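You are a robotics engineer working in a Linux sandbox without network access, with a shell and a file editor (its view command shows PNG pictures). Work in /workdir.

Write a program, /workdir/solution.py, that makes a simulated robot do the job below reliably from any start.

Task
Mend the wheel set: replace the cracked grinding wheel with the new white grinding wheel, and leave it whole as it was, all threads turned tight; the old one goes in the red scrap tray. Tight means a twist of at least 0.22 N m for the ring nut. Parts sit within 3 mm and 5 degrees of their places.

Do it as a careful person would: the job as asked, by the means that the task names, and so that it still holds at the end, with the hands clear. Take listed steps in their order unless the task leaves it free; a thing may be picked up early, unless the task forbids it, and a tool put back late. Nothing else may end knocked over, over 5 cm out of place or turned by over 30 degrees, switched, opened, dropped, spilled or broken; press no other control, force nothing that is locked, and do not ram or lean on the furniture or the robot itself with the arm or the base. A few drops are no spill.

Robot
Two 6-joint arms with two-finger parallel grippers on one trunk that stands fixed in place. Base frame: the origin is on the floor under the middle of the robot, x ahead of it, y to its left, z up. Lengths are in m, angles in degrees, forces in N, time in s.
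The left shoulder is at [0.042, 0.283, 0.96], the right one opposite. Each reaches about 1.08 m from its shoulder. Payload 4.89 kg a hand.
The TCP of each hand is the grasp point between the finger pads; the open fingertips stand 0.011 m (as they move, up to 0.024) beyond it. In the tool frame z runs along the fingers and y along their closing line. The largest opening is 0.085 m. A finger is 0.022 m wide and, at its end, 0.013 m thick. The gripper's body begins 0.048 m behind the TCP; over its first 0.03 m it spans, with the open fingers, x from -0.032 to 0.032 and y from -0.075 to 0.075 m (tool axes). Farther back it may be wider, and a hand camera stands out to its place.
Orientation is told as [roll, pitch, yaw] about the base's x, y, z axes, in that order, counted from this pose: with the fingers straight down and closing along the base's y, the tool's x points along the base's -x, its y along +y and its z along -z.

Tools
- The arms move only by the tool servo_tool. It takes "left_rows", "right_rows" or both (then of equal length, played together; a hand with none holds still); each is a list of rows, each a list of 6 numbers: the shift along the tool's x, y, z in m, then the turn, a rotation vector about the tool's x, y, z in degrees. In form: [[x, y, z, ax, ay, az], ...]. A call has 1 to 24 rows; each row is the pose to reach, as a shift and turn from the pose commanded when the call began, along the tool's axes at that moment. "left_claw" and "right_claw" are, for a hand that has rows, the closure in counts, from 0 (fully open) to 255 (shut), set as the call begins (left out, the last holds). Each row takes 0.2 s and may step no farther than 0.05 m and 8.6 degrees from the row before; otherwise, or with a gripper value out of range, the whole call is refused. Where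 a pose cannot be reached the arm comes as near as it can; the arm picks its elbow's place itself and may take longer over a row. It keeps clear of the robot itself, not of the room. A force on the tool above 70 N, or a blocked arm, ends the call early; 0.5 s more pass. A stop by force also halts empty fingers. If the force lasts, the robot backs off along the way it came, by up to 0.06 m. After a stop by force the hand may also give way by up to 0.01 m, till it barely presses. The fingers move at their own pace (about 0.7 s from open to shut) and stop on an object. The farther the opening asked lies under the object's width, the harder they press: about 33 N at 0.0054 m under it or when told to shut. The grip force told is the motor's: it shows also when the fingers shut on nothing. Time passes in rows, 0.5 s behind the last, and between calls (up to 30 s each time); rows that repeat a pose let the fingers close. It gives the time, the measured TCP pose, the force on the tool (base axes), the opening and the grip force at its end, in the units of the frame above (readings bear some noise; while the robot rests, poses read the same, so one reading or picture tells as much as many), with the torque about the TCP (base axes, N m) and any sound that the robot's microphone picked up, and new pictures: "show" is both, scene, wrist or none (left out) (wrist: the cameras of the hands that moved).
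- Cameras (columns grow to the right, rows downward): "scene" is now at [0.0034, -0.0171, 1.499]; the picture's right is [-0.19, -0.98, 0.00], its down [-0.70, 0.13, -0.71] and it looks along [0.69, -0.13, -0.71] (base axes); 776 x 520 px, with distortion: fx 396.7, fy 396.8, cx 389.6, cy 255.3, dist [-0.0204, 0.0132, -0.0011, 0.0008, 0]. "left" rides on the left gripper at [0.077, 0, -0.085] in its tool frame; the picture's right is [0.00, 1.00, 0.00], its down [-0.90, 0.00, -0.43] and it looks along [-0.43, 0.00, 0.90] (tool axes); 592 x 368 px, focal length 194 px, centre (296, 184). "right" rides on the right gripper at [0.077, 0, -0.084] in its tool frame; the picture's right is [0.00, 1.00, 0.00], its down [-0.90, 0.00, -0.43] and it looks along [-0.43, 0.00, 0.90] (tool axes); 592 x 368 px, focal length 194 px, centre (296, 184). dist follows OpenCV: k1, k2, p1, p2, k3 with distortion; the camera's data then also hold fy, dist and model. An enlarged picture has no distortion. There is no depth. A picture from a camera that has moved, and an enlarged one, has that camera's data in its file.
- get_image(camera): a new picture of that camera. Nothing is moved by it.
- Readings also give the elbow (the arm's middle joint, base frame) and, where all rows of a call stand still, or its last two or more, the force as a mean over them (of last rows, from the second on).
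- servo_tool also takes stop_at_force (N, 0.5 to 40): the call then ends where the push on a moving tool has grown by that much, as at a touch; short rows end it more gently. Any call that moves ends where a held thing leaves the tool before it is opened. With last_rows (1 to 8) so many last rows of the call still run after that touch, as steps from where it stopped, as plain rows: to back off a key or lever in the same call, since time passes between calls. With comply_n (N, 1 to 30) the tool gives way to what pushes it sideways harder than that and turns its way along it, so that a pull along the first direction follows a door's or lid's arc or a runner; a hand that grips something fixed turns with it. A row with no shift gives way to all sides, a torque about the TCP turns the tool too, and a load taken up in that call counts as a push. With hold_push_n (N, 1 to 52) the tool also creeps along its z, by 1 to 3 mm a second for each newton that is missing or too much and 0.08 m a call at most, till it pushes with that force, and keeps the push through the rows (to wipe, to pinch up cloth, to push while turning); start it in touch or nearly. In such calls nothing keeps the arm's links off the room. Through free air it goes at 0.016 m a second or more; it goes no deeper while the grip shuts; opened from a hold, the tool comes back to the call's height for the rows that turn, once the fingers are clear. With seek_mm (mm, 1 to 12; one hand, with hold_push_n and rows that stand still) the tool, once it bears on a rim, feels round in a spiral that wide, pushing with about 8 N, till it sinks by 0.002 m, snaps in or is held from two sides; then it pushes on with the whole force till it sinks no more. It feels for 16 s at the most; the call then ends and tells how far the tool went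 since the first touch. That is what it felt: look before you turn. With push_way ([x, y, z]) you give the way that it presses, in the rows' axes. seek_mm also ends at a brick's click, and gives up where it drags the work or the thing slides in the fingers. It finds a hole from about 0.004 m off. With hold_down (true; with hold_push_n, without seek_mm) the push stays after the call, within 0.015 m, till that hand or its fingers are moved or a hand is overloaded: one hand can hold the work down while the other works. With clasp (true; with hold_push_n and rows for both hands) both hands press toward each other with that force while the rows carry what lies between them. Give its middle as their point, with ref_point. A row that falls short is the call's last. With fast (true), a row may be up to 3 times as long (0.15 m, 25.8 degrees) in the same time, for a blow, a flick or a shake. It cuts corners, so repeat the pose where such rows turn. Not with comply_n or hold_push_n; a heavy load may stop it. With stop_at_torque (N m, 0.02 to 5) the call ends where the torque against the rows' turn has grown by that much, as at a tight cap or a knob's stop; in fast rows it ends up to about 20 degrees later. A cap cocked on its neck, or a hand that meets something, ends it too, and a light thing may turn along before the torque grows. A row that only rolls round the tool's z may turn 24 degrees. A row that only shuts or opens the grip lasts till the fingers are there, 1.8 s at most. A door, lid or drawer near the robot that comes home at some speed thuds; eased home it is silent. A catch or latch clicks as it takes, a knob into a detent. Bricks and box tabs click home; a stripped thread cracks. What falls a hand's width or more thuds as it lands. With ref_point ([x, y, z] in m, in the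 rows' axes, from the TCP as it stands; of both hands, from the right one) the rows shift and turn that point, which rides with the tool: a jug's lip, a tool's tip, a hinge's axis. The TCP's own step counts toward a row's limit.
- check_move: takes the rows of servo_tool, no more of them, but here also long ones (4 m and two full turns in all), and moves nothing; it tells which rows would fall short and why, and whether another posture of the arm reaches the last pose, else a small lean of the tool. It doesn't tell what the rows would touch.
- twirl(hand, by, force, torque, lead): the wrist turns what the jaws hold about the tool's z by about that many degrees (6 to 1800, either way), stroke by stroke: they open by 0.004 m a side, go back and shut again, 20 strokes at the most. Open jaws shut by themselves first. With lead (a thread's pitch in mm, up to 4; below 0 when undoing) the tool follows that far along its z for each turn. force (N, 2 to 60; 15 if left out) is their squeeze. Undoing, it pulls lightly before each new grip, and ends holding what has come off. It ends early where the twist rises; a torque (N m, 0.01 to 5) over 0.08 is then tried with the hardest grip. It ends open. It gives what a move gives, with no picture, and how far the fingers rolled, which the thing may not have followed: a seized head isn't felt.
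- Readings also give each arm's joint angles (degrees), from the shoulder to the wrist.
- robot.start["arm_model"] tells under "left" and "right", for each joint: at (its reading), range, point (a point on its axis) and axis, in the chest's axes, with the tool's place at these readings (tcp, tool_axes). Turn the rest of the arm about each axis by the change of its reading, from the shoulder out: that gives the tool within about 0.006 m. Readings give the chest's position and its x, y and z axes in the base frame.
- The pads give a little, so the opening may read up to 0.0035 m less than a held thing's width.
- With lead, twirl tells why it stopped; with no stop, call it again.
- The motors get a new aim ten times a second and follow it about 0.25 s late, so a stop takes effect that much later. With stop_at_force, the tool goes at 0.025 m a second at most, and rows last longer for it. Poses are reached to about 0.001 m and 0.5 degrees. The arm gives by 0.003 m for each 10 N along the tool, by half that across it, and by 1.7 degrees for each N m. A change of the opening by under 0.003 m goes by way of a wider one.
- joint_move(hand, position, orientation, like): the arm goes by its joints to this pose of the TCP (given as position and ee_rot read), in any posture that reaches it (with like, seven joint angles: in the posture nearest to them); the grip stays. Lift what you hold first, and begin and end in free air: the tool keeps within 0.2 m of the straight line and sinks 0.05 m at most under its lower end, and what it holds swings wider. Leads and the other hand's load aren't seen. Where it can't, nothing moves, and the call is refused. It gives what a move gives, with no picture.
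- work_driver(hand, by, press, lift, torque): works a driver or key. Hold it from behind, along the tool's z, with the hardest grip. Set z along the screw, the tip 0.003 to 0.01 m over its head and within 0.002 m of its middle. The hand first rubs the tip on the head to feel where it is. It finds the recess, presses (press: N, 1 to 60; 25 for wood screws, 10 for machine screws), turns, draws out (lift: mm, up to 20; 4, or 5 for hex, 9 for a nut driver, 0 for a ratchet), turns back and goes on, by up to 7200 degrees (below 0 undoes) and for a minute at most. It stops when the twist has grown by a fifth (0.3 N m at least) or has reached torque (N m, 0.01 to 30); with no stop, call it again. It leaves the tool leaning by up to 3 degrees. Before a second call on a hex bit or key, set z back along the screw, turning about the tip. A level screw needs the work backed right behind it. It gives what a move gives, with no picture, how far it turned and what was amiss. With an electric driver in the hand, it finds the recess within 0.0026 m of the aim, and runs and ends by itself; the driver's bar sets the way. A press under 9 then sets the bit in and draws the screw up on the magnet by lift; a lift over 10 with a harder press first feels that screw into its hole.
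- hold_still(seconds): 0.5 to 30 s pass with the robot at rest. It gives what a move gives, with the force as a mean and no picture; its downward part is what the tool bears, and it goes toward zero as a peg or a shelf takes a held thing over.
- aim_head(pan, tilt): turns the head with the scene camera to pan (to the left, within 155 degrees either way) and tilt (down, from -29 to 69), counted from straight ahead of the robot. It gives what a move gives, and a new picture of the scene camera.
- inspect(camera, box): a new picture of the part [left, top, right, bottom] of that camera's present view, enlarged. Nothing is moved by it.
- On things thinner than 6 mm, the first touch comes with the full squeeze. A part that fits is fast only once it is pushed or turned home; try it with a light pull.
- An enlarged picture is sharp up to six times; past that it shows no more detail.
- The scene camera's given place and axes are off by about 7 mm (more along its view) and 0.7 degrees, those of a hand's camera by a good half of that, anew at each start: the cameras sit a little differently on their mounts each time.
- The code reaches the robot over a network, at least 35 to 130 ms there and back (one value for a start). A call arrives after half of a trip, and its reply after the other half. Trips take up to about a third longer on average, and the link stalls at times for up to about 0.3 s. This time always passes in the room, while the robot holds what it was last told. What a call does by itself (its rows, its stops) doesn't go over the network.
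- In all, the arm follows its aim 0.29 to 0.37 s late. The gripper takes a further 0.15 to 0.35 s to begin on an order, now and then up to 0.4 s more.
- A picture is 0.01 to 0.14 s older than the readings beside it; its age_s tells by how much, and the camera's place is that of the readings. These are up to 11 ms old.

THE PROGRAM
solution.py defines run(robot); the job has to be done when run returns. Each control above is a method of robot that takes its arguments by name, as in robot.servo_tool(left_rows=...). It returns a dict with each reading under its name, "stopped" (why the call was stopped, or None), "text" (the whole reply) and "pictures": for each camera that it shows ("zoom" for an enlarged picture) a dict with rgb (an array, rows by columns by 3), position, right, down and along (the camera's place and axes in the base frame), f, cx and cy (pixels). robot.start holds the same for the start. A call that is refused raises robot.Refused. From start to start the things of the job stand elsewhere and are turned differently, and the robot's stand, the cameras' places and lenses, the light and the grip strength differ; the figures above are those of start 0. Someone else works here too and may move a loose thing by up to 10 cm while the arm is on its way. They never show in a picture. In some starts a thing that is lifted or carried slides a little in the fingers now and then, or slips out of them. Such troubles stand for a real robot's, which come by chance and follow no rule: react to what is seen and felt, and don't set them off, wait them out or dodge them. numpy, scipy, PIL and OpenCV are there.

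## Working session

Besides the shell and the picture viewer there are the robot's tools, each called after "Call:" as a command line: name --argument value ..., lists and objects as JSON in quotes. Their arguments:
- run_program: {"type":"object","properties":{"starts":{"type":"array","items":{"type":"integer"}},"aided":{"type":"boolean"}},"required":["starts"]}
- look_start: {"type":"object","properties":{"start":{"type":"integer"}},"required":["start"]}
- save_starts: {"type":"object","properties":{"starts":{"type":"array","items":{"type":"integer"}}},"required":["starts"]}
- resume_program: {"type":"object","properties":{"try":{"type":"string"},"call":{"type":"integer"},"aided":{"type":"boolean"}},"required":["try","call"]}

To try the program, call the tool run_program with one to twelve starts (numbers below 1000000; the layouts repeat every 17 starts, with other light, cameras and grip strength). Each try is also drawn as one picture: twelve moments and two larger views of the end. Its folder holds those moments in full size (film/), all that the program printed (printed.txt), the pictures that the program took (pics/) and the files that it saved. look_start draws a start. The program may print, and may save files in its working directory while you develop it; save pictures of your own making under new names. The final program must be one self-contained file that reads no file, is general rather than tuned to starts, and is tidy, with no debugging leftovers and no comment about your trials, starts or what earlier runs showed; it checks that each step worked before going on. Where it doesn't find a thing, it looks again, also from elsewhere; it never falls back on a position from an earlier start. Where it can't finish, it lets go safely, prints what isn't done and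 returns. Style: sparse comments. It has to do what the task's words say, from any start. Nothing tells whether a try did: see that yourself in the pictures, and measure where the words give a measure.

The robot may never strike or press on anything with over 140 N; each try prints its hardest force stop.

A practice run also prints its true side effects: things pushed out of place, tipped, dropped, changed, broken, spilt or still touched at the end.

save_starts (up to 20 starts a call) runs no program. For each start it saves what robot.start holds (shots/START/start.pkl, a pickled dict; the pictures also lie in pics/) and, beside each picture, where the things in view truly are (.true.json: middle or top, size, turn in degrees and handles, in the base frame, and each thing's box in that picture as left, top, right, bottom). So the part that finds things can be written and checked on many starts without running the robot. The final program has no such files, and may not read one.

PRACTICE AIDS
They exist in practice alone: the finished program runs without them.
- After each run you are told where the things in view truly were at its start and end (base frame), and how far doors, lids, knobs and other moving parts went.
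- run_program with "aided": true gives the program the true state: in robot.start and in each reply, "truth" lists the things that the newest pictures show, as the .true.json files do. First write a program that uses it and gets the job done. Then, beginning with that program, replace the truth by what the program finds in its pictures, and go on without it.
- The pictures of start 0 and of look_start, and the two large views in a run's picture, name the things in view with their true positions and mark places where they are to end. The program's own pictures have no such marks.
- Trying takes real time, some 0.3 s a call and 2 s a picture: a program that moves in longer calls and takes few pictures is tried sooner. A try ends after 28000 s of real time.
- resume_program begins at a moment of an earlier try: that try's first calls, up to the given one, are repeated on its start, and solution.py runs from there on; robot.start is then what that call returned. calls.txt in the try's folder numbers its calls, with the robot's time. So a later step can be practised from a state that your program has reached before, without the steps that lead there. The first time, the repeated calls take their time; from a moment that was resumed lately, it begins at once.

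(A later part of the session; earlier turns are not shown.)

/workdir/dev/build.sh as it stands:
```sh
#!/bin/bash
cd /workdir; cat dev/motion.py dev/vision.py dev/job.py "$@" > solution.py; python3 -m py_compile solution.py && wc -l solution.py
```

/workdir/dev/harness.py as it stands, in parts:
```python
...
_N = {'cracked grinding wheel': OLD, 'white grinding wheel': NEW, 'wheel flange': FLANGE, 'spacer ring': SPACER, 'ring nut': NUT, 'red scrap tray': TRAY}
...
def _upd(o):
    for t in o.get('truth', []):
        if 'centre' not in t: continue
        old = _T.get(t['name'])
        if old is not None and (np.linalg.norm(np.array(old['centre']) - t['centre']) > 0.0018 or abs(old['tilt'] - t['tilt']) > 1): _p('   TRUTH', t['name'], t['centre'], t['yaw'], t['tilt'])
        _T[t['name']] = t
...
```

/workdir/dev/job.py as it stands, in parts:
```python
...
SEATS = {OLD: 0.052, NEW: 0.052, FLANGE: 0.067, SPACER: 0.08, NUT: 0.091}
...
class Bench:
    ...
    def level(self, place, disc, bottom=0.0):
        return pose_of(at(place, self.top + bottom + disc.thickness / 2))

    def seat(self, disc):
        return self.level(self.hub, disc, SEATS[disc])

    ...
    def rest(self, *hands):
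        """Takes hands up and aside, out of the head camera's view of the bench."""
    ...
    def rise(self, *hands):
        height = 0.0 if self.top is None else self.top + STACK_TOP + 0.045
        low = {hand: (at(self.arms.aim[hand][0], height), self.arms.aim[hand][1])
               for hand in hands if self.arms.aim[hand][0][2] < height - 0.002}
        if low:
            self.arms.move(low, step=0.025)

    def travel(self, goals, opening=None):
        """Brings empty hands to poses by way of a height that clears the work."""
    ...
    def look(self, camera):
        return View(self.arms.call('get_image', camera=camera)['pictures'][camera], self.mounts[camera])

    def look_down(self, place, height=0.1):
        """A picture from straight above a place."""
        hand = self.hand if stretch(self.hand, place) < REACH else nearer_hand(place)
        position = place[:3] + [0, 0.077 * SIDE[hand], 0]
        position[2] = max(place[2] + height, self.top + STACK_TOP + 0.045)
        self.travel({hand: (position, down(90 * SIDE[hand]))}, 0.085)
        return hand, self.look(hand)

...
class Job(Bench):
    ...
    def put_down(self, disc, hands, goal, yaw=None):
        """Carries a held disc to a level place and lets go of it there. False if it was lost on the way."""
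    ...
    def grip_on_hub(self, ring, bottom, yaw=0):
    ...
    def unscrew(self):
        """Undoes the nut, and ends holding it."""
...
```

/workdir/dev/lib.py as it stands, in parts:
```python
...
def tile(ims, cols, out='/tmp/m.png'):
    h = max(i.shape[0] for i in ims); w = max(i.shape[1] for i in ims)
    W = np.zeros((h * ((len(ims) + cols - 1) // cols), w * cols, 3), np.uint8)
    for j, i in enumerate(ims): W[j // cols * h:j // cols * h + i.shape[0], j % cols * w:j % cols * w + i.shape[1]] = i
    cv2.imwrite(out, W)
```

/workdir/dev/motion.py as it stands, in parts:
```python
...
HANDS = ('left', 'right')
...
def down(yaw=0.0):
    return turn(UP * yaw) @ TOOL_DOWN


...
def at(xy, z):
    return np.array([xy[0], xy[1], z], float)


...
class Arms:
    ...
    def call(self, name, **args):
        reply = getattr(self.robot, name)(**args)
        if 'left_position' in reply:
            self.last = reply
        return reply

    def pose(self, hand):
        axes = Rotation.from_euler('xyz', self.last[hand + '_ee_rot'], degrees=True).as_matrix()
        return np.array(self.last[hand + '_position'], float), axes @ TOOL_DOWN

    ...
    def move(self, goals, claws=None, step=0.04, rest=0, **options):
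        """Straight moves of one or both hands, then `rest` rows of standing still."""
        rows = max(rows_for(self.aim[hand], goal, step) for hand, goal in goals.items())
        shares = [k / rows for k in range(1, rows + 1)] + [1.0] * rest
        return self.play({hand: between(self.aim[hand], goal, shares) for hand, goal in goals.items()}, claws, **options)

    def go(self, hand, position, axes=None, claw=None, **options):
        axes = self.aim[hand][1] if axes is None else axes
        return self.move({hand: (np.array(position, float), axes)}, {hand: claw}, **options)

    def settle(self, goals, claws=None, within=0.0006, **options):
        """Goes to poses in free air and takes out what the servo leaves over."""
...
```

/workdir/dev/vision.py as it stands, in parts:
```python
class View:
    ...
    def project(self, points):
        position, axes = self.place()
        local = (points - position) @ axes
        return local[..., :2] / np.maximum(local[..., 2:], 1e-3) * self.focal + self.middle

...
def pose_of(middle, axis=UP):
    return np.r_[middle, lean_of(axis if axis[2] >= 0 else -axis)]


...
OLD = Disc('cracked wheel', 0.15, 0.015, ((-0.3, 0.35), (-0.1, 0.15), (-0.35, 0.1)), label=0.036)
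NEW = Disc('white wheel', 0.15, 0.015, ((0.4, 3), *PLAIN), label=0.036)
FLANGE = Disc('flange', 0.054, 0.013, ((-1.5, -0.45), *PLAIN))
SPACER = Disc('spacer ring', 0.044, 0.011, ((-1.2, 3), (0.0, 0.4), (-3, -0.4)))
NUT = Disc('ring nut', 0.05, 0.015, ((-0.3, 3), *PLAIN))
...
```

```bash
cd /workdir; cat runs/015_start4/trace.txt | cut -c1-200; tail -12 runs/015_start4/calls.txt | cut -c1-200
```

```text
survey 
  sight_wheel 
       pic 0 scene
       search cracked wheel ([0.7354, 0.0001, 0.7785] t0.0, 0.4769) err [17.4, 20.1, -0.5] tilt 0
       fit_edges cracked wheel [0.7296, 0.0003, 0.7844] t0.0 err [11.6, 20.3, 5.4] tilt 0
    => sight_wheel [0.7296, 0.0003, 0.7844] t0.0 
  calibrate right [0.7296, 0.0003, 0.7844] t0.0
       pic 1 right
       search cracked wheel ([0.7168, -0.02, 0.779] t0.0, 0.5709) err [-1.2, -0.0, -0.0] tilt 0
       fit_edges cracked wheel [0.7169, -0.0201, 0.7791] t0.0 err [-1.1, -0.1, 0.1] tilt 0
       pic 2 right
       search cracked wheel ([0.7163, -0.0206, 0.7804] t0.0, 0.5486) err [-1.7, -0.6, 1.4] tilt 0
       fit_edges cracked wheel [0.7164, -0.0206, 0.7798] t0.0 err [-1.6, -0.6, 0.8] tilt 0
       pic 3 right
       search cracked wheel ([0.7166, -0.0186, 0.7788] t0.0, 0.4740) err [-1.4, 1.4, -0.2] tilt 0
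       fit_edges cracked wheel [0.7169, -0.0192, 0.7794] t0.0 err [-1.1, 0.8, 0.4] tilt 0
       pic 4 right
       search cracked wheel ([0.7183, -0.0198, 0.78] t0.0, 0.5720) err [0.3, 0.2, 1.0] tilt 0
       fit_edges cracked wheel [0.7185, -0.02, 0.7789] t0.0 err [0.5, -0.0, -0.1] tilt 0
       fit_edges cracked wheel [0.7174, -0.0203, 0.7793] t0.0 err [-0.6, -0.3, 0.3] tilt 0
    => calibrate ([0.7174, -0.0203, 0.7793] t0.0, [0.0048, 0.4325, -0.9016]) 
  calibrate left [0.7174, -0.0203, 0.7793] t0.0
       pic 5 left
       search cracked wheel ([0.7192, -0.0227, 0.7725] t0.0, 0.5885) err [1.2, -2.7, -6.5] tilt 0
       fit_edges cracked wheel [0.7189, -0.0225, 0.7734] t0.0 err [0.9, -2.5, -5.6] tilt 0
       pic 6 left
       search cracked wheel ([0.716, -0.0219, 0.7735] t0.0, 0.5528) err [-2.0, -1.9, -5.5] tilt 0
       fit_edges cracked wheel [0.7167, -0.0211, 0.7736] t0.0 err [-1.3, -1.1, -5.4] tilt 0
       pic 7 left
       search cracked wheel ([0.7186, -0.0219, 0.7738] t0.0, 0.5494) err [0.6, -1.9, -5.2] tilt 0
       fit_edges cracked wheel [0.719, -0.022, 0.774] t0.0 err [1.0, -2.0, -5.0] tilt 0
       pic 8 left
       search cracked wheel ([0.7204, -0.0193, 0.774] t0.0, 0.6165) err [2.4, 0.7, -5.0] tilt 0
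       fit_edges cracked wheel [0.7196, -0.0194, 0.7741] t0.0 err [1.6, 0.6, -4.9] tilt 0
       fit_edges cracked wheel [0.7181, -0.0202, 0.7744] t0.0 err [0.1, -0.2, -4.6] tilt 0
    => calibrate ([0.7181, -0.0202, 0.7744] t0.0, [-0.0012, 0.4323, -0.9017]) 
  feel 0.8209
       c25 t51 l [0.717, -0.0202, 0.8491] y0 F[-1.0, -0.0, 1.0] Tz0.00 w0.0382 in row 6 (left hand): the force on the tool changed by as much as w
    => feel 0.8258 
     pic 9 scene
     pic 10 scene
     search cracked wheel ([0.7278, -0.0009, 0.7858] t0.0, 0.6084) err [9.8, 19.1, 6.8] tilt 0
     fit_edges cracked wheel [0.7285, -0.0005, 0.7857] t0.0 err [10.5, 19.5, 6.7] tilt 0
     search white wheel ([0.7123, -0.26, 0.7688] t0.0, 0.8501) err [-5.7, -0.0, 1.8] tilt 0
  find_tray 
       pic 11 scene
       pic 12 scene
       search scrap tray ([0.7191, 0.2447, 0.7368] t0.0, 0.7639) err [1.1, 4.7, 1.8] tilt 0
    => find_tray [0.7191, 0.2447, 0.7368] t0.0 err [1.1, 4.7, 1.8] tilt 0
  find white wheel
       pic 13 left
       search white wheel ([0.7184, -0.2594, 0.7654] t2.0, 0.8355) err [0.4, 0.6, -1.6] tilt 0
       pic 14 left
       fit_edges white wheel [0.7182, -0.2602, 0.7675] t0.2 err [0.2, -0.2, 0.5] tilt 0
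       support white wheel 0.9583 
    => find [0.7182, -0.2602, 0.7675] t0.2 err [0.2, -0.2, 0.5] tilt 0 [0.7182, -0.2602, 0.7675] t0.2
  hub [ 0.7181 -0.0202] top 0.7197944623025867 hand left err [0.1, -0.2, 0.3] tilt 0 {'scene': [18.6, 13.0, -12.5, 0.0, 0.0, 0.0], 'left': [0.7, 1.2, -5.3, -0.1, 0.2, 0.0], 'right': [-2.7, -0.4, 0.4, 
take_off ring nut
     TRUTH wheel hub [0.719, -0.021, 0.792] -90.0 3
     TRUTH wheel flange [0.719, -0.021, 0.794] -90.0 3
     TRUTH spacer ring [0.72, -0.021, 0.806] -90.0 3
     TRUTH ring nut [0.721, -0.022, 0.82] -90.0 3
     TRUTH cracked grinding wheel [0.719, -0.021, 0.78] -90.0 3
     c42 t78 l [0.7114, -0.0168, 0.8385] y-120 F[-5.0, 3.0, 12.0] Tz0.09 w0.0344 in row 1 (left hand): the held thing left the tool; the commanded p
   TRUTH wheel hub [0.718, -0.02, 0.791] -90.0 0
   TRUTH wheel flange [0.718, -0.02, 0.793] -90.0 0
   TRUTH spacer ring [0.718, -0.02, 0.805] -90.0 0
   TRUTH ring nut [0.718, -0.02, 0.819] -90.0 0
   TRUTH cracked grinding wheel [0.718, -0.02, 0.779] -90.0 0
   c43 t80 l [0.7145, -0.019, 0.8657] y-120 F[-0.0, 1.0, -0.0] Tz0.01 w0.0000 in row 2 (left hand): the held thing left the tool; the commanded p
33 62.6 s servo_tool
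34 62.7 s get_image
35 65.8 s servo_tool
36 65.9 s get_image
37 70.7 s servo_tool
38 72.2 s servo_tool
39 74.2 s servo_tool
40 75.5 s servo_tool
41 76.8 s servo_tool
42 78.5 s servo_tool
43 79.8 s servo_tool
44 84.3 s servo_tool
```

```bash
cd /workdir; grep -v -E "pic [0-9]|fit_edges|support|plan_grip" runs/015_start3/trace.txt | sed -n '18,400p' | cut -c1-210 | sed 's/the force on the tool changed by as much.*/FORCE/' | awk '/tighten/{t=1} {if(!(t&&/ c[0-9]/&&(n++%4))) print}' | head -190
```

```text
       c25 t56 r [0.8669, -0.0693, 0.849] y-0 F[-0.0, 0.0, 0.0] Tz-0.02 w0.0380 in row 9 (right hand): FORCE
    => feel 0.8257 
     search cracked wheel ([0.8634, -0.0773, 0.7749] t0.0, 0.6064) err [-4.6, -7.3, -4.1] tilt 0
     search white wheel ([0.8707, -0.3099, 0.7631] t0.0, 0.8405) err [2.7, 0.1, -3.9] tilt 0
  find_tray 
       search scrap tray ([0.8648, 0.1886, 0.7367] t0.0, 0.8536) err [-3.2, -1.4, 1.7] tilt 0
    => find_tray [0.8648, 0.1886, 0.7367] t0.0 err [-3.2, -1.4, 1.7] tilt 0
  find white wheel
       search white wheel ([0.8665, -0.3089, 0.767] t2.4, 0.7652) err [-1.5, 1.1, 0.0] tilt 0
    => find [0.8668, -0.3093, 0.7673] t0.1 err [-1.2, 0.7, 0.3] tilt 0 [0.8668, -0.3093, 0.7673] t0.1
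  hub [ 0.8672 -0.0691] top 0.7196944623025867 hand right err [-0.8, 0.9, 0.2] tilt 0 {'scene': [-8.2, -5.6, 6.0, 0.0, 0.0, 0.0], 'left': [-1.8, 0.8, -8.3, -0.0, 0.1, 0.3], 'right': [0.6, 0.8, 3.9, -0.5, 0.0, -
take_off ring nut
     TRUTH ring nut [0.868, -0.07, 0.822] 30.0 0
     TRUTH ring nut [0.868, -0.07, 0.826] 30.0 0
  nut_is_free 
    => nut_is_free False 
  nut_is_free 
       TRUTH ring nut [0.867, -0.069, 0.829] -90.0 1
       TRUTH ring nut [0.867, -0.07, 0.826] -89.0 1
    => nut_is_free True 
  free_spot ring nut
    => free_spot [0.7622, -0.2241] 
  put_down ring nut (right) [0.7622, -0.2241, 0.7272] t0.0 0
    carry ring nut (right) [0.7622, -0.2241, 0.7272] t0.0 0
         TRUTH ring nut [0.866, -0.07, 0.835] -89.0 1
         c87 t180 r [0.8658, -0.0695, 0.8512] y120 F[-0.0, 0.0, -2.0] Tz-0.02 w0.0504 
         TRUTH ring nut [0.76, -0.224, 0.736] 151.0 1
         c88 t186 r [0.7606, -0.2238, 0.7522] y0 F[-0.0, -0.0, -2.0] Tz-0.01 w0.0504 
      => carry True 
       TRUTH ring nut [0.759, -0.224, 0.728] 151.0 0
       c89 t188 r [0.7601, -0.2244, 0.7439] y0 F[0.0, -0.0, 0.0] Tz0.02 w0.0504 in row 7 (right hand): FORCE
       c90 t189 r [0.7601, -0.2244, 0.7439] y0 F[-0.0, 0.0, -0.0] Tz0.03 w0.0664 
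       c91 t191 r [0.7599, -0.2242, 0.7739] y0 F[0.0, -0.0, -0.0] Tz0.00 w0.0664 
       c92 t192 r [0.7609, -0.2271, 0.8709] y0 F[0.0, -0.0, 0.0] Tz-0.03 w0.0664 
    => put_down True 
take_off spacer ring
  free_spot spacer ring
    => free_spot [0.6922, -0.2741] 
  put_down spacer ring (right) [0.6922, -0.2741, 0.7252] t0.0 0
    carry spacer ring (right) [0.6922, -0.2741, 0.7252] t0.0 0
         TRUTH spacer ring [0.868, -0.068, 0.835] -88.0 0
         c98 t204 r [0.8673, -0.068, 0.8537] y0 F[-0.0, -0.0, -1.0] Tz0.02 w0.0442 
         TRUTH spacer ring [0.693, -0.273, 0.733] -88.0 0
         c99 t209 r [0.6926, -0.273, 0.752] y0 F[1.0, 0.0, 0.0] Tz0.03 w0.0442 
         c100 t210 r [0.6926, -0.2729, 0.7521] y0 F[-0.0, 0.0, -1.0] Tz-0.02 w0.0442 
      => carry True 
       TRUTH spacer ring [0.693, -0.273, 0.726] -88.0 0
       c101 t212 r [0.6924, -0.2729, 0.744] y0 F[0.0, -0.0, 0.0] Tz-0.02 w0.0442 in row 7 (right hand): FORCE
       c102 t214 r [0.6924, -0.273, 0.744] y0 F[0.0, 0.0, 0.0] Tz0.00 w0.0599 
       c103 t215 r [0.6926, -0.2722, 0.7735] y0 F[0.0, -0.0, 0.0] Tz0.00 w0.0599 
       c104 t217 r [0.6921, -0.2714, 0.872] y-0 F[1.0, -0.0, 1.0] Tz0.01 w0.0599 
    => put_down True 
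take_off flange
  free_spot flange
    => free_spot [0.7372, -0.3491] 
  put_down flange (right) [0.7372, -0.3491, 0.7262] t0.0 0
    carry flange (right) [0.7372, -0.3491, 0.7262] t0.0 0
         TRUTH wheel flange [0.868, -0.069, 0.836] -88.0 1
         c111 t230 r [0.8676, -0.0693, 0.8522] y-0 F[0.0, -0.0, -1.0] Tz0.03 w0.0540 
         TRUTH wheel flange [0.748, -0.328, 0.754] -88.0 0
         c112 t236 r [0.748, -0.3281, 0.7707] y-0 F[-0.0, -0.0, -1.0] Tz0.00 w0.0540 
         TRUTH wheel flange [0.738, -0.35, 0.735] -88.0 0
         c113 t238 r [0.7382, -0.3497, 0.7506] y-0 F[-0.0, 0.0, -1.0] Tz0.00 w0.0540 
      => carry True 
       TRUTH wheel flange [0.737, -0.348, 0.727] -88.0 0
       c114 t240 r [0.7374, -0.3477, 0.7429] y-0 F[-0.0, -0.0, 0.0] Tz0.02 w0.0540 in row 7 (right hand): FORCE
       c115 t241 r [0.7374, -0.3477, 0.7429] y-0 F[-0.0, -0.0, 0.0] Tz-0.01 w0.0705 
       c116 t243 r [0.7371, -0.3468, 0.7723] y-0 F[-0.0, 0.0, 0.0] Tz-0.04 w0.0705 
       c117 t244 r [0.7388, -0.3481, 0.8701] y-0 F[-0.0, 0.0, -1.0] Tz0.03 w0.0705 
    => put_down True 
scrap_wheel 
  clasp cracked wheel
       c118 t248 l [0.8694, 0.0255, 0.8693] y90 F[0.0, 0.0, 1.0] Tz-0.01 w0.0605 r [0.8677, -0.1612, 0.8685] y-90 F[-1.0, 0.0, 0.0] Tz-0.02 w0.0605 
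       c119 t250 l [0.8671, 0.025, 0.8249] y90 F[0.0, 0.0, 0.0] Tz0.01 w0.0605 r [0.8665, -0.1601, 0.8224] y-90 F[0.0, 0.0, -0.0] Tz-0.01 w0.0605 
       c120 t252 l [0.8682, 0.024, 0.8248] y90 F[0.0, 0.0, -0.0] Tz0.00 w0.0605 r [0.8675, -0.1624, 0.8256] y-90 F[-0.0, -0.0, -0.0] Tz-0.03 w0.0605 
       c121 t253 l [0.8669, 0.024, 0.825] y90 F[0.0, 0.0, -0.0] Tz0.00 w0.0605 r [0.8664, -0.1621, 0.8259] y-90 F[0.0, 0.0, -0.0] Tz0.02 w0.0605 
       c122 t255 r [0.8676, -0.1624, 0.8247] y-90 F[-0.0, 0.0, 0.0] Tz0.02 w0.0605 
       c124 t258 l [0.8675, 0.0247, 0.7939] y90 F[0.0, -0.0, -0.0] Tz0.00 w0.0605 r [0.8669, -0.162, 0.7955] y-90 F[0.0, -0.0, 0.0] Tz0.03 w0.0605 
       c125 t259 l [0.8672, 0.0239, 0.7949] y90 F[-0.0, 0.0, 0.0] Tz-0.02 w0.0605 r [0.8679, -0.1622, 0.7954] y-90 F[-0.0, -0.0, -0.0] Tz0.01 w0.0605 
       c126 t260 r [0.8678, -0.1623, 0.7955] y-90 F[0.0, 0.0, -0.0] Tz0.02 w0.0605 
       c127 t262 r [0.8668, -0.1621, 0.7944] y-90 F[0.0, -0.0, -0.0] Tz-0.01 w0.0605 
       c128 t265 l [0.8682, 0.0133, 0.795] y90 F[-0.0, 21.0, 0.0] Tz0.15 w0.0610 r [0.8679, -0.152, 0.7949] y-90 F[-1.0, -22.0, 2.0] Tz-0.10 w0.0613 
    => clasp True 
  free_spot cracked wheel
    => free_spot [0.7172, -0.0441] 
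  put_down cracked wheel (left, right) [0.7172, -0.0441, 0.7272] t0.0
    carry cracked wheel (left, right) [0.7172, -0.0441, 0.7272] t0.0 None
         TRUTH cracked grinding wheel [0.87, -0.07, 0.816] -88.0 0
         c129 t268 l [0.8696, 0.0122, 0.8317] y90 F[-1.0, 22.0, -3.0] Tz-0.01 w0.0610 r [0.8687, -0.1525, 0.8306] y-90 F[2.0, -20.0, -3.0] Tz-0.09 w0.0613 
         TRUTH cracked grinding wheel [0.717, -0.043, 0.746] -88.0 0
         c130 t272 l [0.7167, 0.039, 0.7616] y90 F[0.0, 27.0, -3.0] Tz0.04 w0.0610 r [0.7166, -0.1257, 0.7621] y-90 F[-0.0, -26.0, -3.0] Tz-0.05 w0.0613 
      => carry True 
       TRUTH cracked grinding wheel [0.718, -0.044, 0.727] -88.0 0
       c131 t275 l [0.7182, 0.0382, 0.7429] y90 F[-0.0, 1.0, 1.0] Tz0.02 w0.0610 r [0.7178, -0.1271, 0.743] y-90 F[0.0, -2.0, 1.0] Tz-0.02 w0.0598 in row 13 (left hand): FORCE
       c132 t278 l [0.7194, 0.059, 0.7433] y90 F[0.0, 0.0, -0.0] Tz0.04 w0.0606 r [0.7188, -0.1492, 0.7426] y-90 F[0.0, -1.0, -0.0] Tz-0.02 w0.0597 
       c133 t280 l [0.7199, 0.0584, 0.8722] y90 F[-0.0, 0.0, -0.0] Tz0.00 w0.0606 r [0.7185, -0.1464, 0.8708] y-90 F[-1.0, 0.0, 0.0] Tz0.01 w0.0597 
    => put_down True 
  find_tray 
       search scrap tray ([0.8646, 0.1885, 0.7367] t0.0, 0.8571) err [-3.4, -1.5, 1.7] tilt 0
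    => find_tray [0.8646, 0.1885, 0.7367] t0.0 err [-3.4, -1.5, 1.7] tilt 0
  find cracked wheel
       search cracked wheel ([0.7173, -0.0438, 0.7271] t1.7, 0.5246) err [-0.7, 0.2, 0.1] tilt 0
    => find [0.7172, -0.0437, 0.7272] t0.0 err [-0.8, 0.3, 0.2] tilt 0 [0.7172, -0.0437, 0.7272] t0.0
  pick cracked wheel left
       c141 t297 r [0.5197, -0.4913, 1.0392] y-0 F[-0.0, 1.0, 0.0] Tz0.02 w0.0853 
       c142 t300 l [0.7195, -0.0797, 0.8703] y0 F[-1.0, -0.0, 0.0] Tz-0.01 w0.0752 
       c143 t302 l [0.7186, -0.0783, 0.7972] y0 F[0.0, 0.0, -0.0] Tz0.01 w0.0752 
       c144 t304 l [0.7165, -0.0875, 0.7986] y0 F[-0.0, -0.0, 0.0] Tz0.00 w0.0752 
       c145 t305 l [0.718, -0.0865, 0.7994] y0 F[0.0, -0.0, 0.0] Tz-0.03 w0.0752 
       c146 t307 l [0.7166, -0.0873, 0.8006] y-0 F[-0.0, -0.0, -0.0] Tz-0.03 w0.0752 
       c147 t309 l [0.7161, -0.0874, 0.7684] y-0 F[0.0, -0.0, -0.0] Tz-0.01 w0.0752 
       c148 t310 l [0.7171, -0.0864, 0.7676] y0 F[0.0, -0.0, 0.0] Tz-0.01 w0.0752 
       c149 t312 l [0.718, -0.0865, 0.7672] y-0 F[0.0, 0.0, -0.0] Tz0.02 w0.0752 
       c150 t313 l [0.7181, -0.0864, 0.7673] y0 F[0.0, 0.0, 0.0] Tz-0.01 w0.0752 
       c152 t316 l [0.7182, -0.0867, 0.7395] y0 F[0.0, -0.0, 0.0] Tz-0.02 w0.0752 
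       c153 t318 l [0.7181, -0.087, 0.7399] y0 F[-0.0, -0.0, 0.0] Tz-0.07 w0.0631 
    => pick True 
  put_down cracked wheel (left) [0.8646, 0.1885, 0.7312] t0.0 None
    carry cracked wheel (left) [0.8646, 0.1885, 0.7312] t0.0 None
         TRUTH cracked grinding wheel [0.718, -0.044, 0.748] -88.0 0
         c154 t320 l [0.7181, -0.0871, 0.7598] y0 F[-0.0, 0.0, -4.0] Tz-0.01 w0.0631 
         TRUTH cracked grinding wheel [0.864, 0.19, 0.738] -88.0 0
         c155 t325 l [0.8639, 0.1467, 0.7499] y0 F[-0.0, -0.0, -6.0] Tz0.00 w0.0631 
         c156 t326 l [0.8638, 0.1466, 0.7499] y0 F[-0.0, -0.0, -5.0] Tz-0.02 w0.0631 
      => carry True 
       TRUTH cracked grinding wheel [0.864, 0.19, 0.732] -88.0 0
       c157 t328 l [0.8642, 0.146, 0.7439] y0 F[-0.0, 1.0, -4.0] Tz0.04 w0.0631 in row 7 (left hand): FORCE
       c158 t330 l [0.8642, 0.146, 0.744] y0 F[0.0, -0.0, -1.0] Tz-0.01 w0.0758 
       c159 t331 l [0.8632, 0.1463, 0.7735] y0 F[0.0, 0.0, 0.0] Tz0.01 w0.0758 
       c160 t333 l [0.8615, 0.146, 0.8689] y0 F[0.0, -0.0, 1.0] Tz0.00 w0.0758 
    => put_down True 
  find_tray 
       search scrap tray ([0.8647, 0.1885, 0.7367] t0.0, 0.8536) err [-3.3, -1.5, 1.7] tilt 0
    => find_tray [0.8647, 0.1885, 0.7367] t0.0 err [-3.3, -1.5, 1.7] tilt 0
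  find cracked wheel
       search cracked wheel ([0.8641, 0.1893, 0.7307] t2.1, 0.7017) err [0.1, 0.3, -0.3] tilt 0
    => find [0.8639, 0.1896, 0.731] t0.5 err [-0.1, 0.6, -0.0] tilt 0 [0.8639, 0.1896, 0.731] t0.5
mount_wheel 
  find white wheel
       search white wheel ([0.8672, -0.3087, 0.7679] t1.3, 0.7349) err [-0.8, 1.3, 0.9] tilt 0
    => find [0.8669, -0.3092, 0.7672] t0.1 err [-1.1, 0.8, 0.2] tilt 0 [0.8669, -0.3092, 0.7672] t0.1
  free_spot white wheel
    => free_spot [0.7172, -0.0441] 
  pick white wheel right
       c173 t359 r [0.8667, -0.3586, 0.8757] y-0 F[-1.0, -0.0, 0.0] Tz0.00 w0.0752 
       c174 t360 r [0.8663, -0.3605, 0.8507] y-0 F[-0.0, -0.0, -0.0] Tz0.00 w0.0752 
       c175 t362 r [0.8663, -0.3512, 0.8482] y-0 F[-0.0, 0.0, -0.0] Tz0.01 w0.0752 
       c176 t363 r [0.8671, -0.3526, 0.8483] y0 F[-0.0, -0.0, 0.0] Tz-0.01 w0.0752 
       c177 t365 r [0.8675, -0.3516, 0.8469] y-0 F[0.0, -1.0, -0.0] Tz0.02 w0.0752 
       c178 t366 r [0.8679, -0.3523, 0.8158] y-0 F[0.0, -0.0, 0.0] Tz-0.02 w0.0752 
       c179 t368 r [0.8669, -0.3525, 0.8146] y-0 F[0.0, 0.0, 0.0] Tz0.02 w0.0752 
       c180 t369 r [0.8671, -0.3524, 0.8155] y0 F[-0.0, 0.0, 0.0] Tz0.03 w0.0752 
       c181 t371 r [0.8665, -0.3519, 0.8154] y-0 F[-0.0, 0.0, -0.0] Tz0.02 w0.0752 
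       c183 t374 r [0.8666, -0.3517, 0.7876] y-0 F[0.0, -0.0, -0.0] Tz-0.03 w0.0752 
       TRUTH white grinding wheel [0.867, -0.308, 0.768] -89.0 0
       c184 t376 r [0.8671, -0.3511, 0.7882] y-0 F[-0.0, -1.0, 2.0] Tz0.04 w0.0632 
    => pick True 
  free_spot white wheel
    => free_spot [0.7172, -0.0441] 
  put_down white wheel (right) [0.7172, -0.0441, 0.7272] t0.0 None
    carry white wheel (right) [0.7172, -0.0441, 0.7272] t0.0 None
         TRUTH white grinding wheel [0.867, -0.309, 0.776] -89.0 0
         c185 t378 r [0.8661, -0.3519, 0.7971] y-0 F[-0.0, -1.0, -5.0] Tz0.00 w0.0632 
         TRUTH white grinding wheel [0.728, -0.063, 0.747] -89.0 0
         c186 t383 r [0.7281, -0.1062, 0.7679] y-0 F[0.0, 0.0, -5.0] Tz0.00 w0.0632 
         TRUTH white grinding wheel [0.717, -0.043, 0.747] -89.0 0
         c187 t385 r [0.717, -0.0863, 0.768] y-0 F[0.0, -0.0, -5.0] Tz0.00 w0.0632 
      => carry True 
       TRUTH white grinding wheel [0.718, -0.043, 0.728] -89.0 0
       c188 t388 r [0.7175, -0.0862, 0.7485] y-0 F[-1.0, 0.0, -5.0] Tz-0.01 w0.0632 in row 13 (right hand): FORCE
       c189 t390 r [0.7175, -0.0862, 0.7486] y-0 F[-0.0, -0.0, -1.0] Tz-0.02 w0.0749 
       c190 t391 r [0.7173, -0.0853, 0.7784] y-0 F[-0.0, -0.0, 0.0] Tz0.04 w0.0749 
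       c191 t393 r [0.7164, -0.0865, 0.8692] y-0 F[1.0, -1.0, -0.0] Tz-0.01 w0.0749 
    => put_down True 
  find white wheel
       search white wheel ([0.7166, -0.0416, 0.7272] t1.9, 0.7931) err [-1.4, 1.4, 0.2] tilt 0
    => find [0.7166, -0.042, 0.7272] t0.0 err [-1.4, 1.0, 0.2] tilt 0 [0.7166, -0.042, 0.7272] t0.0
  free_spot white wheel
    => free_spot [0.7172, -0.0441] 
  clasp white wheel
       c196 t406 l [0.7139, 0.0518, 0.8741] y90 F[2.0, 0.0, 0.0] Tz0.00 w0.0605 r [0.7152, -0.1349, 0.8707] y-90 F[1.0, -0.0, 0.0] Tz0.03 w0.0600 
       c197 t408 l [0.7177, 0.0492, 0.7783] y90 F[0.0, -0.0, -0.0] Tz0.02 w0.0605 r [0.7155, -0.1331, 0.7723] y-90 F[0.0, -0.0, -0.0] Tz-0.02 w0.0600 
       c198 t410 l [0.7165, 0.0512, 0.7723] y90 F[0.0, -0.0, -0.0] Tz0.02 w0.0605 r [0.7161, -0.1352, 0.7723] y-90 F[0.0, -0.0, -0.0] Tz-0.03 w0.0600 
       c199 t411 l [0.7167, 0.0513, 0.7733] y90 F[-0.0, -0.0, -0.0] Tz0.01 w0.0605 r [0.718, -0.1354, 0.7724] y-90 F[0.0, -0.0, 0.0] Tz0.01 w0.0600 
       c200 t412 r [0.7162, -0.1342, 0.774] y-90 F[-0.0, 0.0, 0.0] Tz0.02 w0.0600 
       c202 t415 l [0.7171, 0.0521, 0.7424] y90 F[0.0, 0.0, -0.0] Tz-0.06 w0.0605 r [0.7169, -0.136, 0.7447] y-90 F[0.0, -0.0, -0.0] Tz-0.01 w0.0600 
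       c203 t416 l [0.717, 0.0509, 0.7438] y90 F[-0.0, -0.0, -0.0] Tz-0.01 w0.0605 r [0.717, -0.1347, 0.7438] y-90 F[-0.0, -0.0, 0.0] Tz0.00 w0.0600 
       c204 t418 l [0.7158, 0.05, 0.7426] y90 F[-0.0, -0.0, 0.0] Tz-0.02 w0.0605 r [0.716, -0.1346, 0.7428] y-90 F[0.0, -0.0, -0.0] Tz0.02 w0.0600 
       c205 t419 l [0.7161, 0.0511, 0.7425] y90 F[-0.0, 0.0, 0.0] Tz-0.03 w0.0605 r [0.717, -0.1349, 0.7426] y-90 F[0.0, -0.0, 0.0] Tz0.04 w0.0600 
       c206 t422 l [0.7175, 0.0404, 0.7424] y91 F[-1.0, 23.0, 2.0] Tz0.19 w0.0613 r [0.7173, -0.1244, 0.7427] y-90 F[-1.0, -24.0, 1.0] Tz-0.03 w0.0607 
```

```bash
cd /workdir; cat > dev/tr.sh <<'E'
#!/bin/bash
# tr.sh run from-regex n [verbose]
f=/workdir/runs/$1/trace.txt
if [ -z "$4" ]; then X="pic [0-9]|fit_edges|plan_grip|free_spot| c[0-9]+ t[0-9]+ .*w0\.[0-9]+ *$"; else X="plan_grip|free_spot"; fi
awk -v r="$2" '$0~r{p=1} p' $f | grep -v -E "$X" | sed 's/the force on the tool changed by as much.*/FORCE/; s/the held thing left.*/LEFT/; s/\.0,/,/g; s/\.0\]/]/g; s/^ *//' | cut -c1-190 | head -${3:-100}
E
chmod +x dev/tr.sh; dev/tr.sh 015_start3 "c206 t422" 24 v; echo ...;  dev/tr.sh 015_start3 "^mount_ring ring nut" 75 v | grep -v -E "TRUTH|pic"
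```

```text
c206 t422 l [0.7175, 0.0404, 0.7424] y91 F[-1, 23, 2] Tz0.19 w0.0613 r [0.7173, -0.1244, 0.7427] y-90 F[-1, -24, 1] Tz-0.03 w0.0607 
=> clasp True 
carry white wheel (left, right) [0.8672, -0.0691, 0.7792] t0.0
TRUTH white grinding wheel [0.718, -0.042, 0.746] -90.0 0
c207 t424 l [0.7171, 0.0405, 0.7609] y91 F[1, 20, -3] Tz0.22 w0.0608 r [0.7171, -0.1245, 0.7615] y-90 F[0, -23, -2] Tz-0.04 w0.0607 
TRUTH white grinding wheel [0.869, -0.069, 0.817] -90.0 2
c208 t428 l [0.8686, 0.0134, 0.8296] y91 F[2, 18, 0] Tz0.13 w0.0616 r [0.8688, -0.1514, 0.8327] y-90 F[-1, -18, -0] Tz0.03 w0.0618 
=> carry True 
align white wheel [0.8672, -0.0691] 0.0008
pic 31 right
search white wheel ([0.8685, -0.0703, 0.8169] t0.3, 0.6800) err [-0.5, -1.3, -0.1] tilt 2
fit_edges white wheel [0.8681, -0.0685, 0.8175] t2.4 err [-0.9, 0.5, 0.5] tilt 2
TRUTH white grinding wheel [0.868, -0.07, 0.819] -90.0 1
c210 t430 l [0.8683, 0.0118, 0.8314] y91 F[1, 18, 0] Tz0.10 w0.0616 r [0.8678, -0.1527, 0.833] y-91 F[-1, -18, 0] Tz0.13 w0.0618 
pic 32 right
search white wheel ([0.8676, -0.0705, 0.8177] t1.9, 0.7143) err [-0.4, -0.5, -1.3] tilt 1
fit_edges white wheel [0.8672, -0.0697, 0.8186] t0.6 err [-0.8, 0.3, -0.4] tilt 1
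=> align True err [-0.8, 0.3, -0.4] tilt 1 [0.8672, -0.0697, 0.8186] t0.6
TRUTH white grinding wheel [0.868, -0.07, 0.78] -90.0 1
c212 t434 l [0.8679, 0.0121, 0.7942] y91 F[-0, 20, -1] Tz-0.01 w0.0616 r [0.8674, -0.1526, 0.7927] y-91 F[-1, -20, -0] Tz-0.03 w0.0618 
c213 t436 l [0.8675, 0.0128, 0.7944] y90 F[0, 0, -1] Tz0.01 w0.0602 r [0.8666, -0.1539, 0.7922] y-91 F[0, -1, 0] Tz-0.01 w0.0604 in row 6 (right hand): LEFT
c214 t437 l [0.8678, 0.0244, 0.7957] y90 F[-0, -0, 1] Tz0.02 w0.0602 r [0.8672, -0.1649, 0.794] y-90 F[0, -1, -0] Tz0.01 w0.0604 
c215 t439 l [0.8679, 0.0245, 0.8721] y90 F[-1, -0, -1] Tz0.00 w0.0602 r [0.8698, -0.1642, 0.873] y-90 F[0, 1, -1] Tz-0.01 w0.0604 
find white wheel
...
mount_ring ring nut
find ring nut
search ring nut ([0.7585, -0.2252, 0.7252] t12, 0.8710) err [-0.5, -1.2, -1.8] tilt 0
fit_edges ring nut [0.7583, -0.2246, 0.7267] t6.1 err [-0.7, -0.6, -0.3] tilt 0
support ring nut 1.0000 
fit_edges ring nut [0.7584, -0.2241, 0.7272] t0.0 err [-0.6, -0.1, 0.2] tilt 0
=> find [0.7584, -0.2241, 0.7272] t0.0 err [-0.6, -0.1, 0.2] tilt 0 [0.7584, -0.2241, 0.7272] t0.0
c301 t597 r [0.7563, -0.2233, 0.8701] y0 F[-0, -0, -0] Tz-0.01 w0.0720 
c302 t599 r [0.7574, -0.2249, 0.8019] y0 F[0, 0, -0] Tz-0.01 w0.0720 
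c303 t600 r [0.7583, -0.2241, 0.8028] y-0 F[0, 0, 0] Tz0.02 w0.0720 
c304 t602 r [0.7582, -0.224, 0.8029] y-0 F[0, -0, 0] Tz0.02 w0.0720 
c305 t603 r [0.7583, -0.2241, 0.8029] y-0 F[-0, 0, -0] Tz0.02 w0.0720 
c306 t605 r [0.758, -0.2256, 0.7727] y-0 F[-0, 0, -0] Tz0.03 w0.0720 
c307 t607 r [0.7582, -0.2233, 0.7703] y0 F[-0, -0, -0] Tz0.00 w0.0720 
c308 t608 r [0.759, -0.2246, 0.7698] y0 F[0, 0, 0] Tz-0.01 w0.0720 
c309 t610 r [0.7575, -0.2231, 0.77] y0 F[-0, 0, 0] Tz0.00 w0.0720 
fit_edges ring nut [0.7587, -0.2239, 0.7272] t0.0 err [-0.3, 0.1, 0.2] tilt 0
support ring nut 1.0000 
c311 t612 r [0.7578, -0.222, 0.7434] y0 F[0, -1, 1] Tz-0.02 w0.0720 
c312 t615 r [0.7579, -0.2222, 0.7436] y0 F[-0, -0, -0] Tz-0.02 w0.0503 
thread_on ring nut
carry ring nut (right) [0.8672, -0.0691, 0.8252] t0.0 0
c313 t616 r [0.7585, -0.2222, 0.7515] y0 F[1, 1, -1] Tz0.00 w0.0503 
c314 t621 r [0.8694, -0.0672, 0.8507] y0 F[0, 0, -1] Tz0.00 w0.0503 
=> carry True 
fit_edges ring nut [0.8724, -0.0672, 0.832] t1.5 err [1.4, -0.2, -3] tilt 0
c316 t622 r [0.8662, -0.068, 0.85] y0 F[0, -0, -1] Tz0.00 w0.0503 
c317 t624 r [0.8641, -0.0688, 0.8527] y-0 F[-0, -0, -1] Tz0.00 w0.0503 
c318 t625 r [0.8632, -0.0689, 0.8514] y-0 F[-0, -0, -2] Tz0.00 w0.0503 
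c319 t627 r [0.8645, -0.069, 0.853] y0 F[0, 0, -1] Tz-0.01 w0.0503 
c320 t628 r [0.8641, -0.0706, 0.843] y0 F[-1, 1, -1] Tz-0.02 w0.0503 
c321 t630 r [0.8632, -0.0702, 0.843] y0 F[1, 0, -0] Tz-0.03 w0.0662 
=> thread_on True 
screw_on ring nut
c322 t632 r [0.864, -0.0692, 0.8426] y120 F[0, -0, -0] Tz0.02 w0.0662 
c323 t634 r [0.8666, -0.0692, 0.8418] y120 F[-0, -0, -0] Tz0.01 w0.0662 
c324 t635 r [0.8677, -0.0697, 0.8406] y120 F[0, -0, -0] Tz0.01 w0.0662 
c325 t636 r [0.8667, -0.0692, 0.8419] y120 F[-0, -0, 0] Tz0.01 w0.0662 
c326 t638 r [0.8676, -0.0686, 0.8403] y120 F[-0, -0, 0] Tz-0.08 w0.0662 
c327 t640 r [0.8672, -0.0687, 0.8405] y120 F[-0, -0, -0] Tz0.02 w0.0501 
c328 t641 r [0.8672, -0.0687, 0.8405] y120 F[-0, 0, 2] Tz0.01 w0.0501 
c329 t646 r [0.8672, -0.0708, 0.8394] y-120 F[-4, -7, 5] Tz0.05 w0.0501 
nut_is_free 
=> nut_is_free False 
c332 t652 r [0.867, -0.0711, 0.8394] y-120 F[0, -0, 0] Tz0.02 w0.0644 
c333 t655 r [0.8671, -0.0687, 0.8381] y120 F[0, 0, -1] Tz0.02 w0.0644 
c334 t656 r [0.8671, -0.0685, 0.8391] y120 F[-0, 0, 0] Tz0.00 w0.0644 
c335 t658 r [0.868, -0.0696, 0.839] y120 F[-0, 0, -0] Tz0.01 w0.0644 
c336 t659 r [0.8669, -0.0693, 0.8393] y120 F[-0, -0, -0] Tz-0.03 w0.0644 
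c337 t660 r [0.8671, -0.0695, 0.8399] y120 F[0, -0, 0] Tz0.01 w0.0644 
c338 t663 r [0.8676, -0.0692, 0.8402] y120 F[0, 0, 0] Tz0.00 w0.0500 
c339 t668 r [0.8676, -0.0704, 0.8392] y-120 F[-1, -5, 1] Tz0.05 w0.0500 
c340 t670 r [0.8675, -0.0706, 0.8391] y-121 F[-0, -0, 0] Tz0.00 w0.0643 
c341 t673 r [0.8669, -0.0687, 0.8389] y120 F[0, 0, -0] Tz0.02 w0.0643 
c342 t674 r [0.8669, -0.0687, 0.8389] y120 F[0, 0, -0] Tz-0.03 w0.0643 
c343 t676 r [0.8679, -0.0686, 0.8379] y120 F[-0, -0, 0] Tz-0.03 w0.0643 
c344 t677 r [0.8669, -0.0683, 0.839] y120 F[0, -0, -0] Tz0.02 w0.0643 
c345 t679 r [0.8676, -0.0705, 0.8391] y120 F[0, -0, -0] Tz-0.03 w0.0643 
c346 t681 r [0.8678, -0.0703, 0.8393] y120 F[2, 0, 1] Tz-0.01 w0.0498 
```

```bash
cd /workdir; dev/tr.sh 015_start13 "^take_off ring nut" 400 | grep -n -E "False|LEFT|sound|Stuck" ; dev/tr.sh 015_start13 "^mount_ring flange" 90
```

```text
5:=> nut_is_free False 
108:c199 t391 l [0.868, 0.1143, 0.7937] y90 F[-0, 1, 0] Tz-0.04 w0.0601 r [0.867, -0.0534, 0.7964] y-90 F[-1, 0, -0] Tz-0.04 w0.0594 in row 7 (left hand): LEFT
168:=> thread_on False 
mount_ring flange
find flange
search flange ([0.6112, 0.1772, 0.8337] t34.7, 0.4036) err [-77.8, -18.8, 107.7] tilt 0
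search flange ([0.7433, 0.366, 0.8414] t65.6, 0.3378) err [54.3, 170, 115.4] tilt 0
search flange ([0.6855, 0.1942, 0.725] t0.2, 0.5827) err [-3.5, -1.8, -1] tilt 0
search flange ([0.6116, 0.1741, 0.8356] t31.8, 0.3972) err [-77.4, -21.9, 109.6] tilt 0
search flange ([0.7359, 0.366, 0.8334] t67.1, 0.2925) err [46.9, 170, 107.4] tilt 0
search flange ([0.7138, 0.0207, 0.8326] t18.2, 0.4539) err [24.8, -175.3, 106.6] tilt 0
search flange ([0.6885, 0.196, 0.7243] t1.4, 0.4752) err [-0.5, -0, -1.7] tilt 0
support flange 0.9653 
=> find [0.6889, 0.1963, 0.7263] t0.0 err [-0.1, 0.3, 0.3] tilt 0 [0.6889, 0.1963, 0.7263] t0.0
pick flange left
support flange 0.8889 
=> pick True 
thread_on flange
carry flange (left) [0.8683, 0.0305, 0.7933] t0.0 0
TRUTH wheel flange [0.69, 0.196, 0.736] -87.0 0
TRUTH wheel flange [0.869, 0.031, 0.836] -83.0 0
=> carry True 
TRUTH wheel flange [0.867, 0.031, 0.836] -83.0 0
TRUTH wheel flange [0.867, 0.03, 0.793] -83.0 0
=> thread_on True 
press_home flange
feel 0.7998 0 8
c256 t488 l [0.8683, 0.0316, 0.8227] y0 F[-0, -1, 0] Tz0.00 w0.0382 in row 15 (left hand): FORCE
=> feel 0.7994 
=> press_home True 
mount_ring spacer ring
find spacer ring
search spacer ring ([0.8203, -0.2087, 0.8168] t11.5, 0.5502) err [92.3, -3.7, 91.8] tilt 0
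search spacer ring ([0.728, -0.2051, 0.7233] t10.2, 0.6596) err [0, -0.1, -1.7] tilt 0
support spacer ring 0.9931 
=> find [0.7274, -0.2064, 0.7253] t0.0 err [-0.6, -1.4, 0.3] tilt 0 [0.7274, -0.2064, 0.7253] t0.0
pick spacer ring left
support spacer ring 0.9028 
TRUTH spacer ring [0.728, -0.207, 0.726] -87.0 0
=> pick True 
thread_on spacer ring
carry spacer ring (left) [0.8683, 0.0305, 0.8053] t0.0 0
TRUTH spacer ring [0.727, -0.207, 0.734] -87.0 0
TRUTH spacer ring [0.868, 0.029, 0.835] -87.0 0
=> carry True 
put_down spacer ring (left) [0.7483, -0.2095, 0.7253] t0.0 0
carry spacer ring (left) [0.7483, -0.2095, 0.7253] t0.0 0
TRUTH spacer ring [0.868, 0.029, 0.842] -87.0 0
TRUTH spacer ring [0.825, -0.051, 0.805] -87.0 5
=> carry True 
TRUTH spacer ring [0.826, -0.052, 0.794] -87.0 5
TRUTH spacer ring [0.829, -0.052, 0.742] -25.0 90
=> put_down True 
=> thread_on False 
find spacer ring
search spacer ring ([0.8327, -0.0546, 0.7233] t66.3, 0.6081) err [3.7, -2.6, -18.7] tilt 90
search spacer ring ([1.0278, 0.071, 0.8341] t53.2, 0.1544) err [198.8, 123, 92.1] tilt 90
search spacer ring ([0.7973, -0.1885, 0.8237] t15.1, 0.4624) err [-31.7, -136.5, 81.7] tilt 90
search spacer ring ([0.8507, -0.2064, 0.757] t69.1, 0.2322) err [21.7, -154.4, 15] tilt 90
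search spacer ring (None, 0.0000) 
search spacer ring (None, 0.0000) 
search spacer ring ([0.8319, -0.0588, 0.724] t75.8, 0.5547) err [2.9, -6.8, -18] tilt 90
search spacer ring ([1.0242, 0.0703, 0.8368] t56.1, 0.1490) err [195.2, 122.3, 94.8] tilt 90
search spacer ring (None, 0.0000) 
search spacer ring ([0.8224, -0.053, 0.7295] t69.3, 0.5693) err [-6.6, -1, -12.5] tilt 90
search spacer ring ([1.0224, 0.0545, 0.8337] t48.4, 0.1436) err [193.4, 106.5, 91.7] tilt 90
search spacer ring (None, 0.0000) 
search spacer ring (None, 0.0000) 
```

```bash
cd /workdir; dev/tr.sh 015_start13 "thread_on spacer ring" 26 v; grep -n -A3 "^mount_ring flange" runs/015_start13/trace.txt; grep -n -A3 "^mount_ring spacer" runs/015_start13/trace.txt; cat > dev/show.py <<'E'
exec(open('/workdir/dev/lib.py').read())
import sys
S=pickle.load(open(f'/workdir/runs/{sys.argv[1]}/shots.pkl','rb')); ims=[]
for i in sys.argv[3:]:
    im=cv2.imdecode(S[int(i)]['pic']['jpg'],1); im=cv2.resize(im,(592,int(im.shape[0]*592/im.shape[1])),interpolation=cv2.INTER_AREA)
    cv2.putText(im,i+' '+S[int(i)]['tag'].split('/')[-1],(4,14),0,0.5,(0,255,255),1); ims.append(im)
tile(ims,int(sys.argv[2]))
E
```

```text
thread_on spacer ring
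carry spacer ring (left) [0.8683, 0.0305, 0.8053] t0.0 0
TRUTH spacer ring [0.727, -0.207, 0.734] -87.0 0
c273 t524 l [0.7275, -0.2065, 0.7526] y-0 F[-0, 0, -1] Tz-0.02 w0.0439 
TRUTH spacer ring [0.868, 0.029, 0.835] -87.0 0
c274 t530 l [0.8686, 0.0294, 0.8534] y-0 F[-1, -0, -0] Tz-0.01 w0.0439 
c275 t530 l [0.8685, 0.0293, 0.8533] y-0 F[-0, 0, -0] Tz0.00 w0.0439 
=> carry True 
pic 51 left
fit_edges spacer ring [0.8682, 0.0293, 0.8325] t15.9 err [0.2, 0.3, -2.5] tilt 0
put_down spacer ring (left) [0.7483, -0.2095, 0.7253] t0.0 0
carry spacer ring (left) [0.7483, -0.2095, 0.7253] t0.0 0
TRUTH spacer ring [0.868, 0.029, 0.842] -87.0 0
c277 t532 l [0.8684, 0.0291, 0.8607] y-0 F[1, 1, -1] Tz-0.02 w0.0439 
TRUTH spacer ring [0.825, -0.051, 0.805] -87.0 5
c278 t535 l [0.8264, -0.0514, 0.8238] y-0 F[0, -0, -1] Tz0.00 w0.0439 
c279 t536 l [0.8266, -0.0513, 0.824] y-0 F[0, -0, -1] Tz-0.01 w0.0439 
=> carry True 
TRUTH spacer ring [0.826, -0.052, 0.794] -87.0 5
c280 t538 l [0.8285, -0.0521, 0.8128] y-0 F[0, -0, -0] Tz0.00 w0.0439 
TRUTH spacer ring [0.829, -0.052, 0.742] -25.0 90
c281 t539 l [0.8285, -0.0521, 0.8129] y-0 F[0, 0, -0] Tz0.03 w0.0600 
c282 t540 l [0.8282, -0.0502, 0.8225] y-0 F[-1, 0, 0] Tz0.01 w0.0600 
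c283 t542 l [0.8078, -0.0502, 0.9202] y-0 F[-1, 0, -0] Tz0.02 w0.0600 
=> put_down True 
=> thread_on False 
301:mount_ring flange
302-  find flange
303-       pic 35 left
304-       search flange ([0.6112, 0.1772, 0.8337] t34.7, 0.4036) err [-77.8, -18.8, 107.7] tilt 0
363:mount_ring spacer ring
364-  find spacer ring
365-       pic 47 left
366-       search spacer ring ([0.8203, -0.2087, 0.8168] t11.5, 0.5502) err [92.3, -3.7, 91.8] tilt 0
```

```bash
cd /workdir; cat > /tmp/exp.py <<'E'

def run(robot):
    _upd(robot.start); j = Job(robot); _J.append(j); a = j.arms
    hub = np.array(_T['wheel hub']['centre'][:2]); j.hub = hub; j.top = 0.72; j.hand = h = 'right'; j.stand = hub + [0, -0.24]
    j.poses = {d: j.seat(d) for d in (OLD, FLANGE, SPACER, NUT)}; j.poses[NEW] = pose_of(at(j.stand, 0.7675))
    j.rest(*HANDS); rng = np.random.default_rng(1); log = []
    for k in range(16):
        goal = (np.array([rng.uniform(0.5, 0.8), rng.uniform(-0.45, -0.05), rng.uniform(0.88, 1.0)]), down(rng.uniform(-100, 100) * (k % 2)))
        p0, a0 = a.pose(h); c0 = a.aim[h]
        a.move({h: goal}, rest=2); p1, a1 = a.pose(h); log.append((p0, a0, c0, goal, p1, a1))
    pickle.dump(log, open('log.pkl', 'wb'))
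    a.aim[h] = a.pose(h); a.go(h, [0.75, -0.3, 0.95], down())
    st = a.go(h, [0.99, -0.3, 0.95], step=0.015, rest=2); print(st, a.pose(h)[0], list(a.last.keys())); print(a.last['text'][:900])
    a.aim[h] = a.pose(h); a.go(h, a.aim[h][0] - [0.1, 0, 0], rest=1); print(a.aim[h][0], a.pose(h)[0])
    o = robot.check_move(right_rows=[[-0.3, 0, 0, 0, 0, 0]]); print({k: v for k, v in o.items() if k not in ('truth',)})
    def shots(ring, tag):
        _STACK.append(tag + ' ' + ring.name); v = j.look(h); name = [n for n in _N if _N[n] is ring][0]
        c = v.project(np.array(_T[name]['centre'])); a.call('inspect', camera=h, box=[int(c[0] - 110), int(c[1] - 68), int(c[0] + 110), int(c[1] + 68)]); _STACK.pop()
    a.aim[h] = a.pose(h); a.settle({h: (at(hub, 0.88), down())}); j.away.add(h)
    for ring, dy in ((NUT, -0.17), (SPACER, -0.27), (FLANGE, -0.37)):
        if ring is NUT: j.unscrew()
        else: a.settle({h: (at(hub, 0.88), down())}); j.grip_on_hub(ring, 0.72 + SEATS[ring])
        a.go(h, at(hub, 0.853), step=0.005); a.go(h, at(hub, 0.853), down(), rest=2); shots(ring, 'held'); j.poses[ring] = pose_of(at(hub, 0.836))
        j.put_down(ring, [h], j.level(hub + [-0.16, dy], ring), 0)
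        j.look_down(j.poses[ring]); shots(ring, 'top')
        j.travel({h: (at(j.poses[ring], 0.775), down())}); shots(ring, 'before'); j.rise(h)
    pickle.dump(_SHOTS, open('shots.pkl', 'wb'))
E
dev/build.sh dev/harness.py /tmp/exp.py
```

```text
1136 solution.py
```

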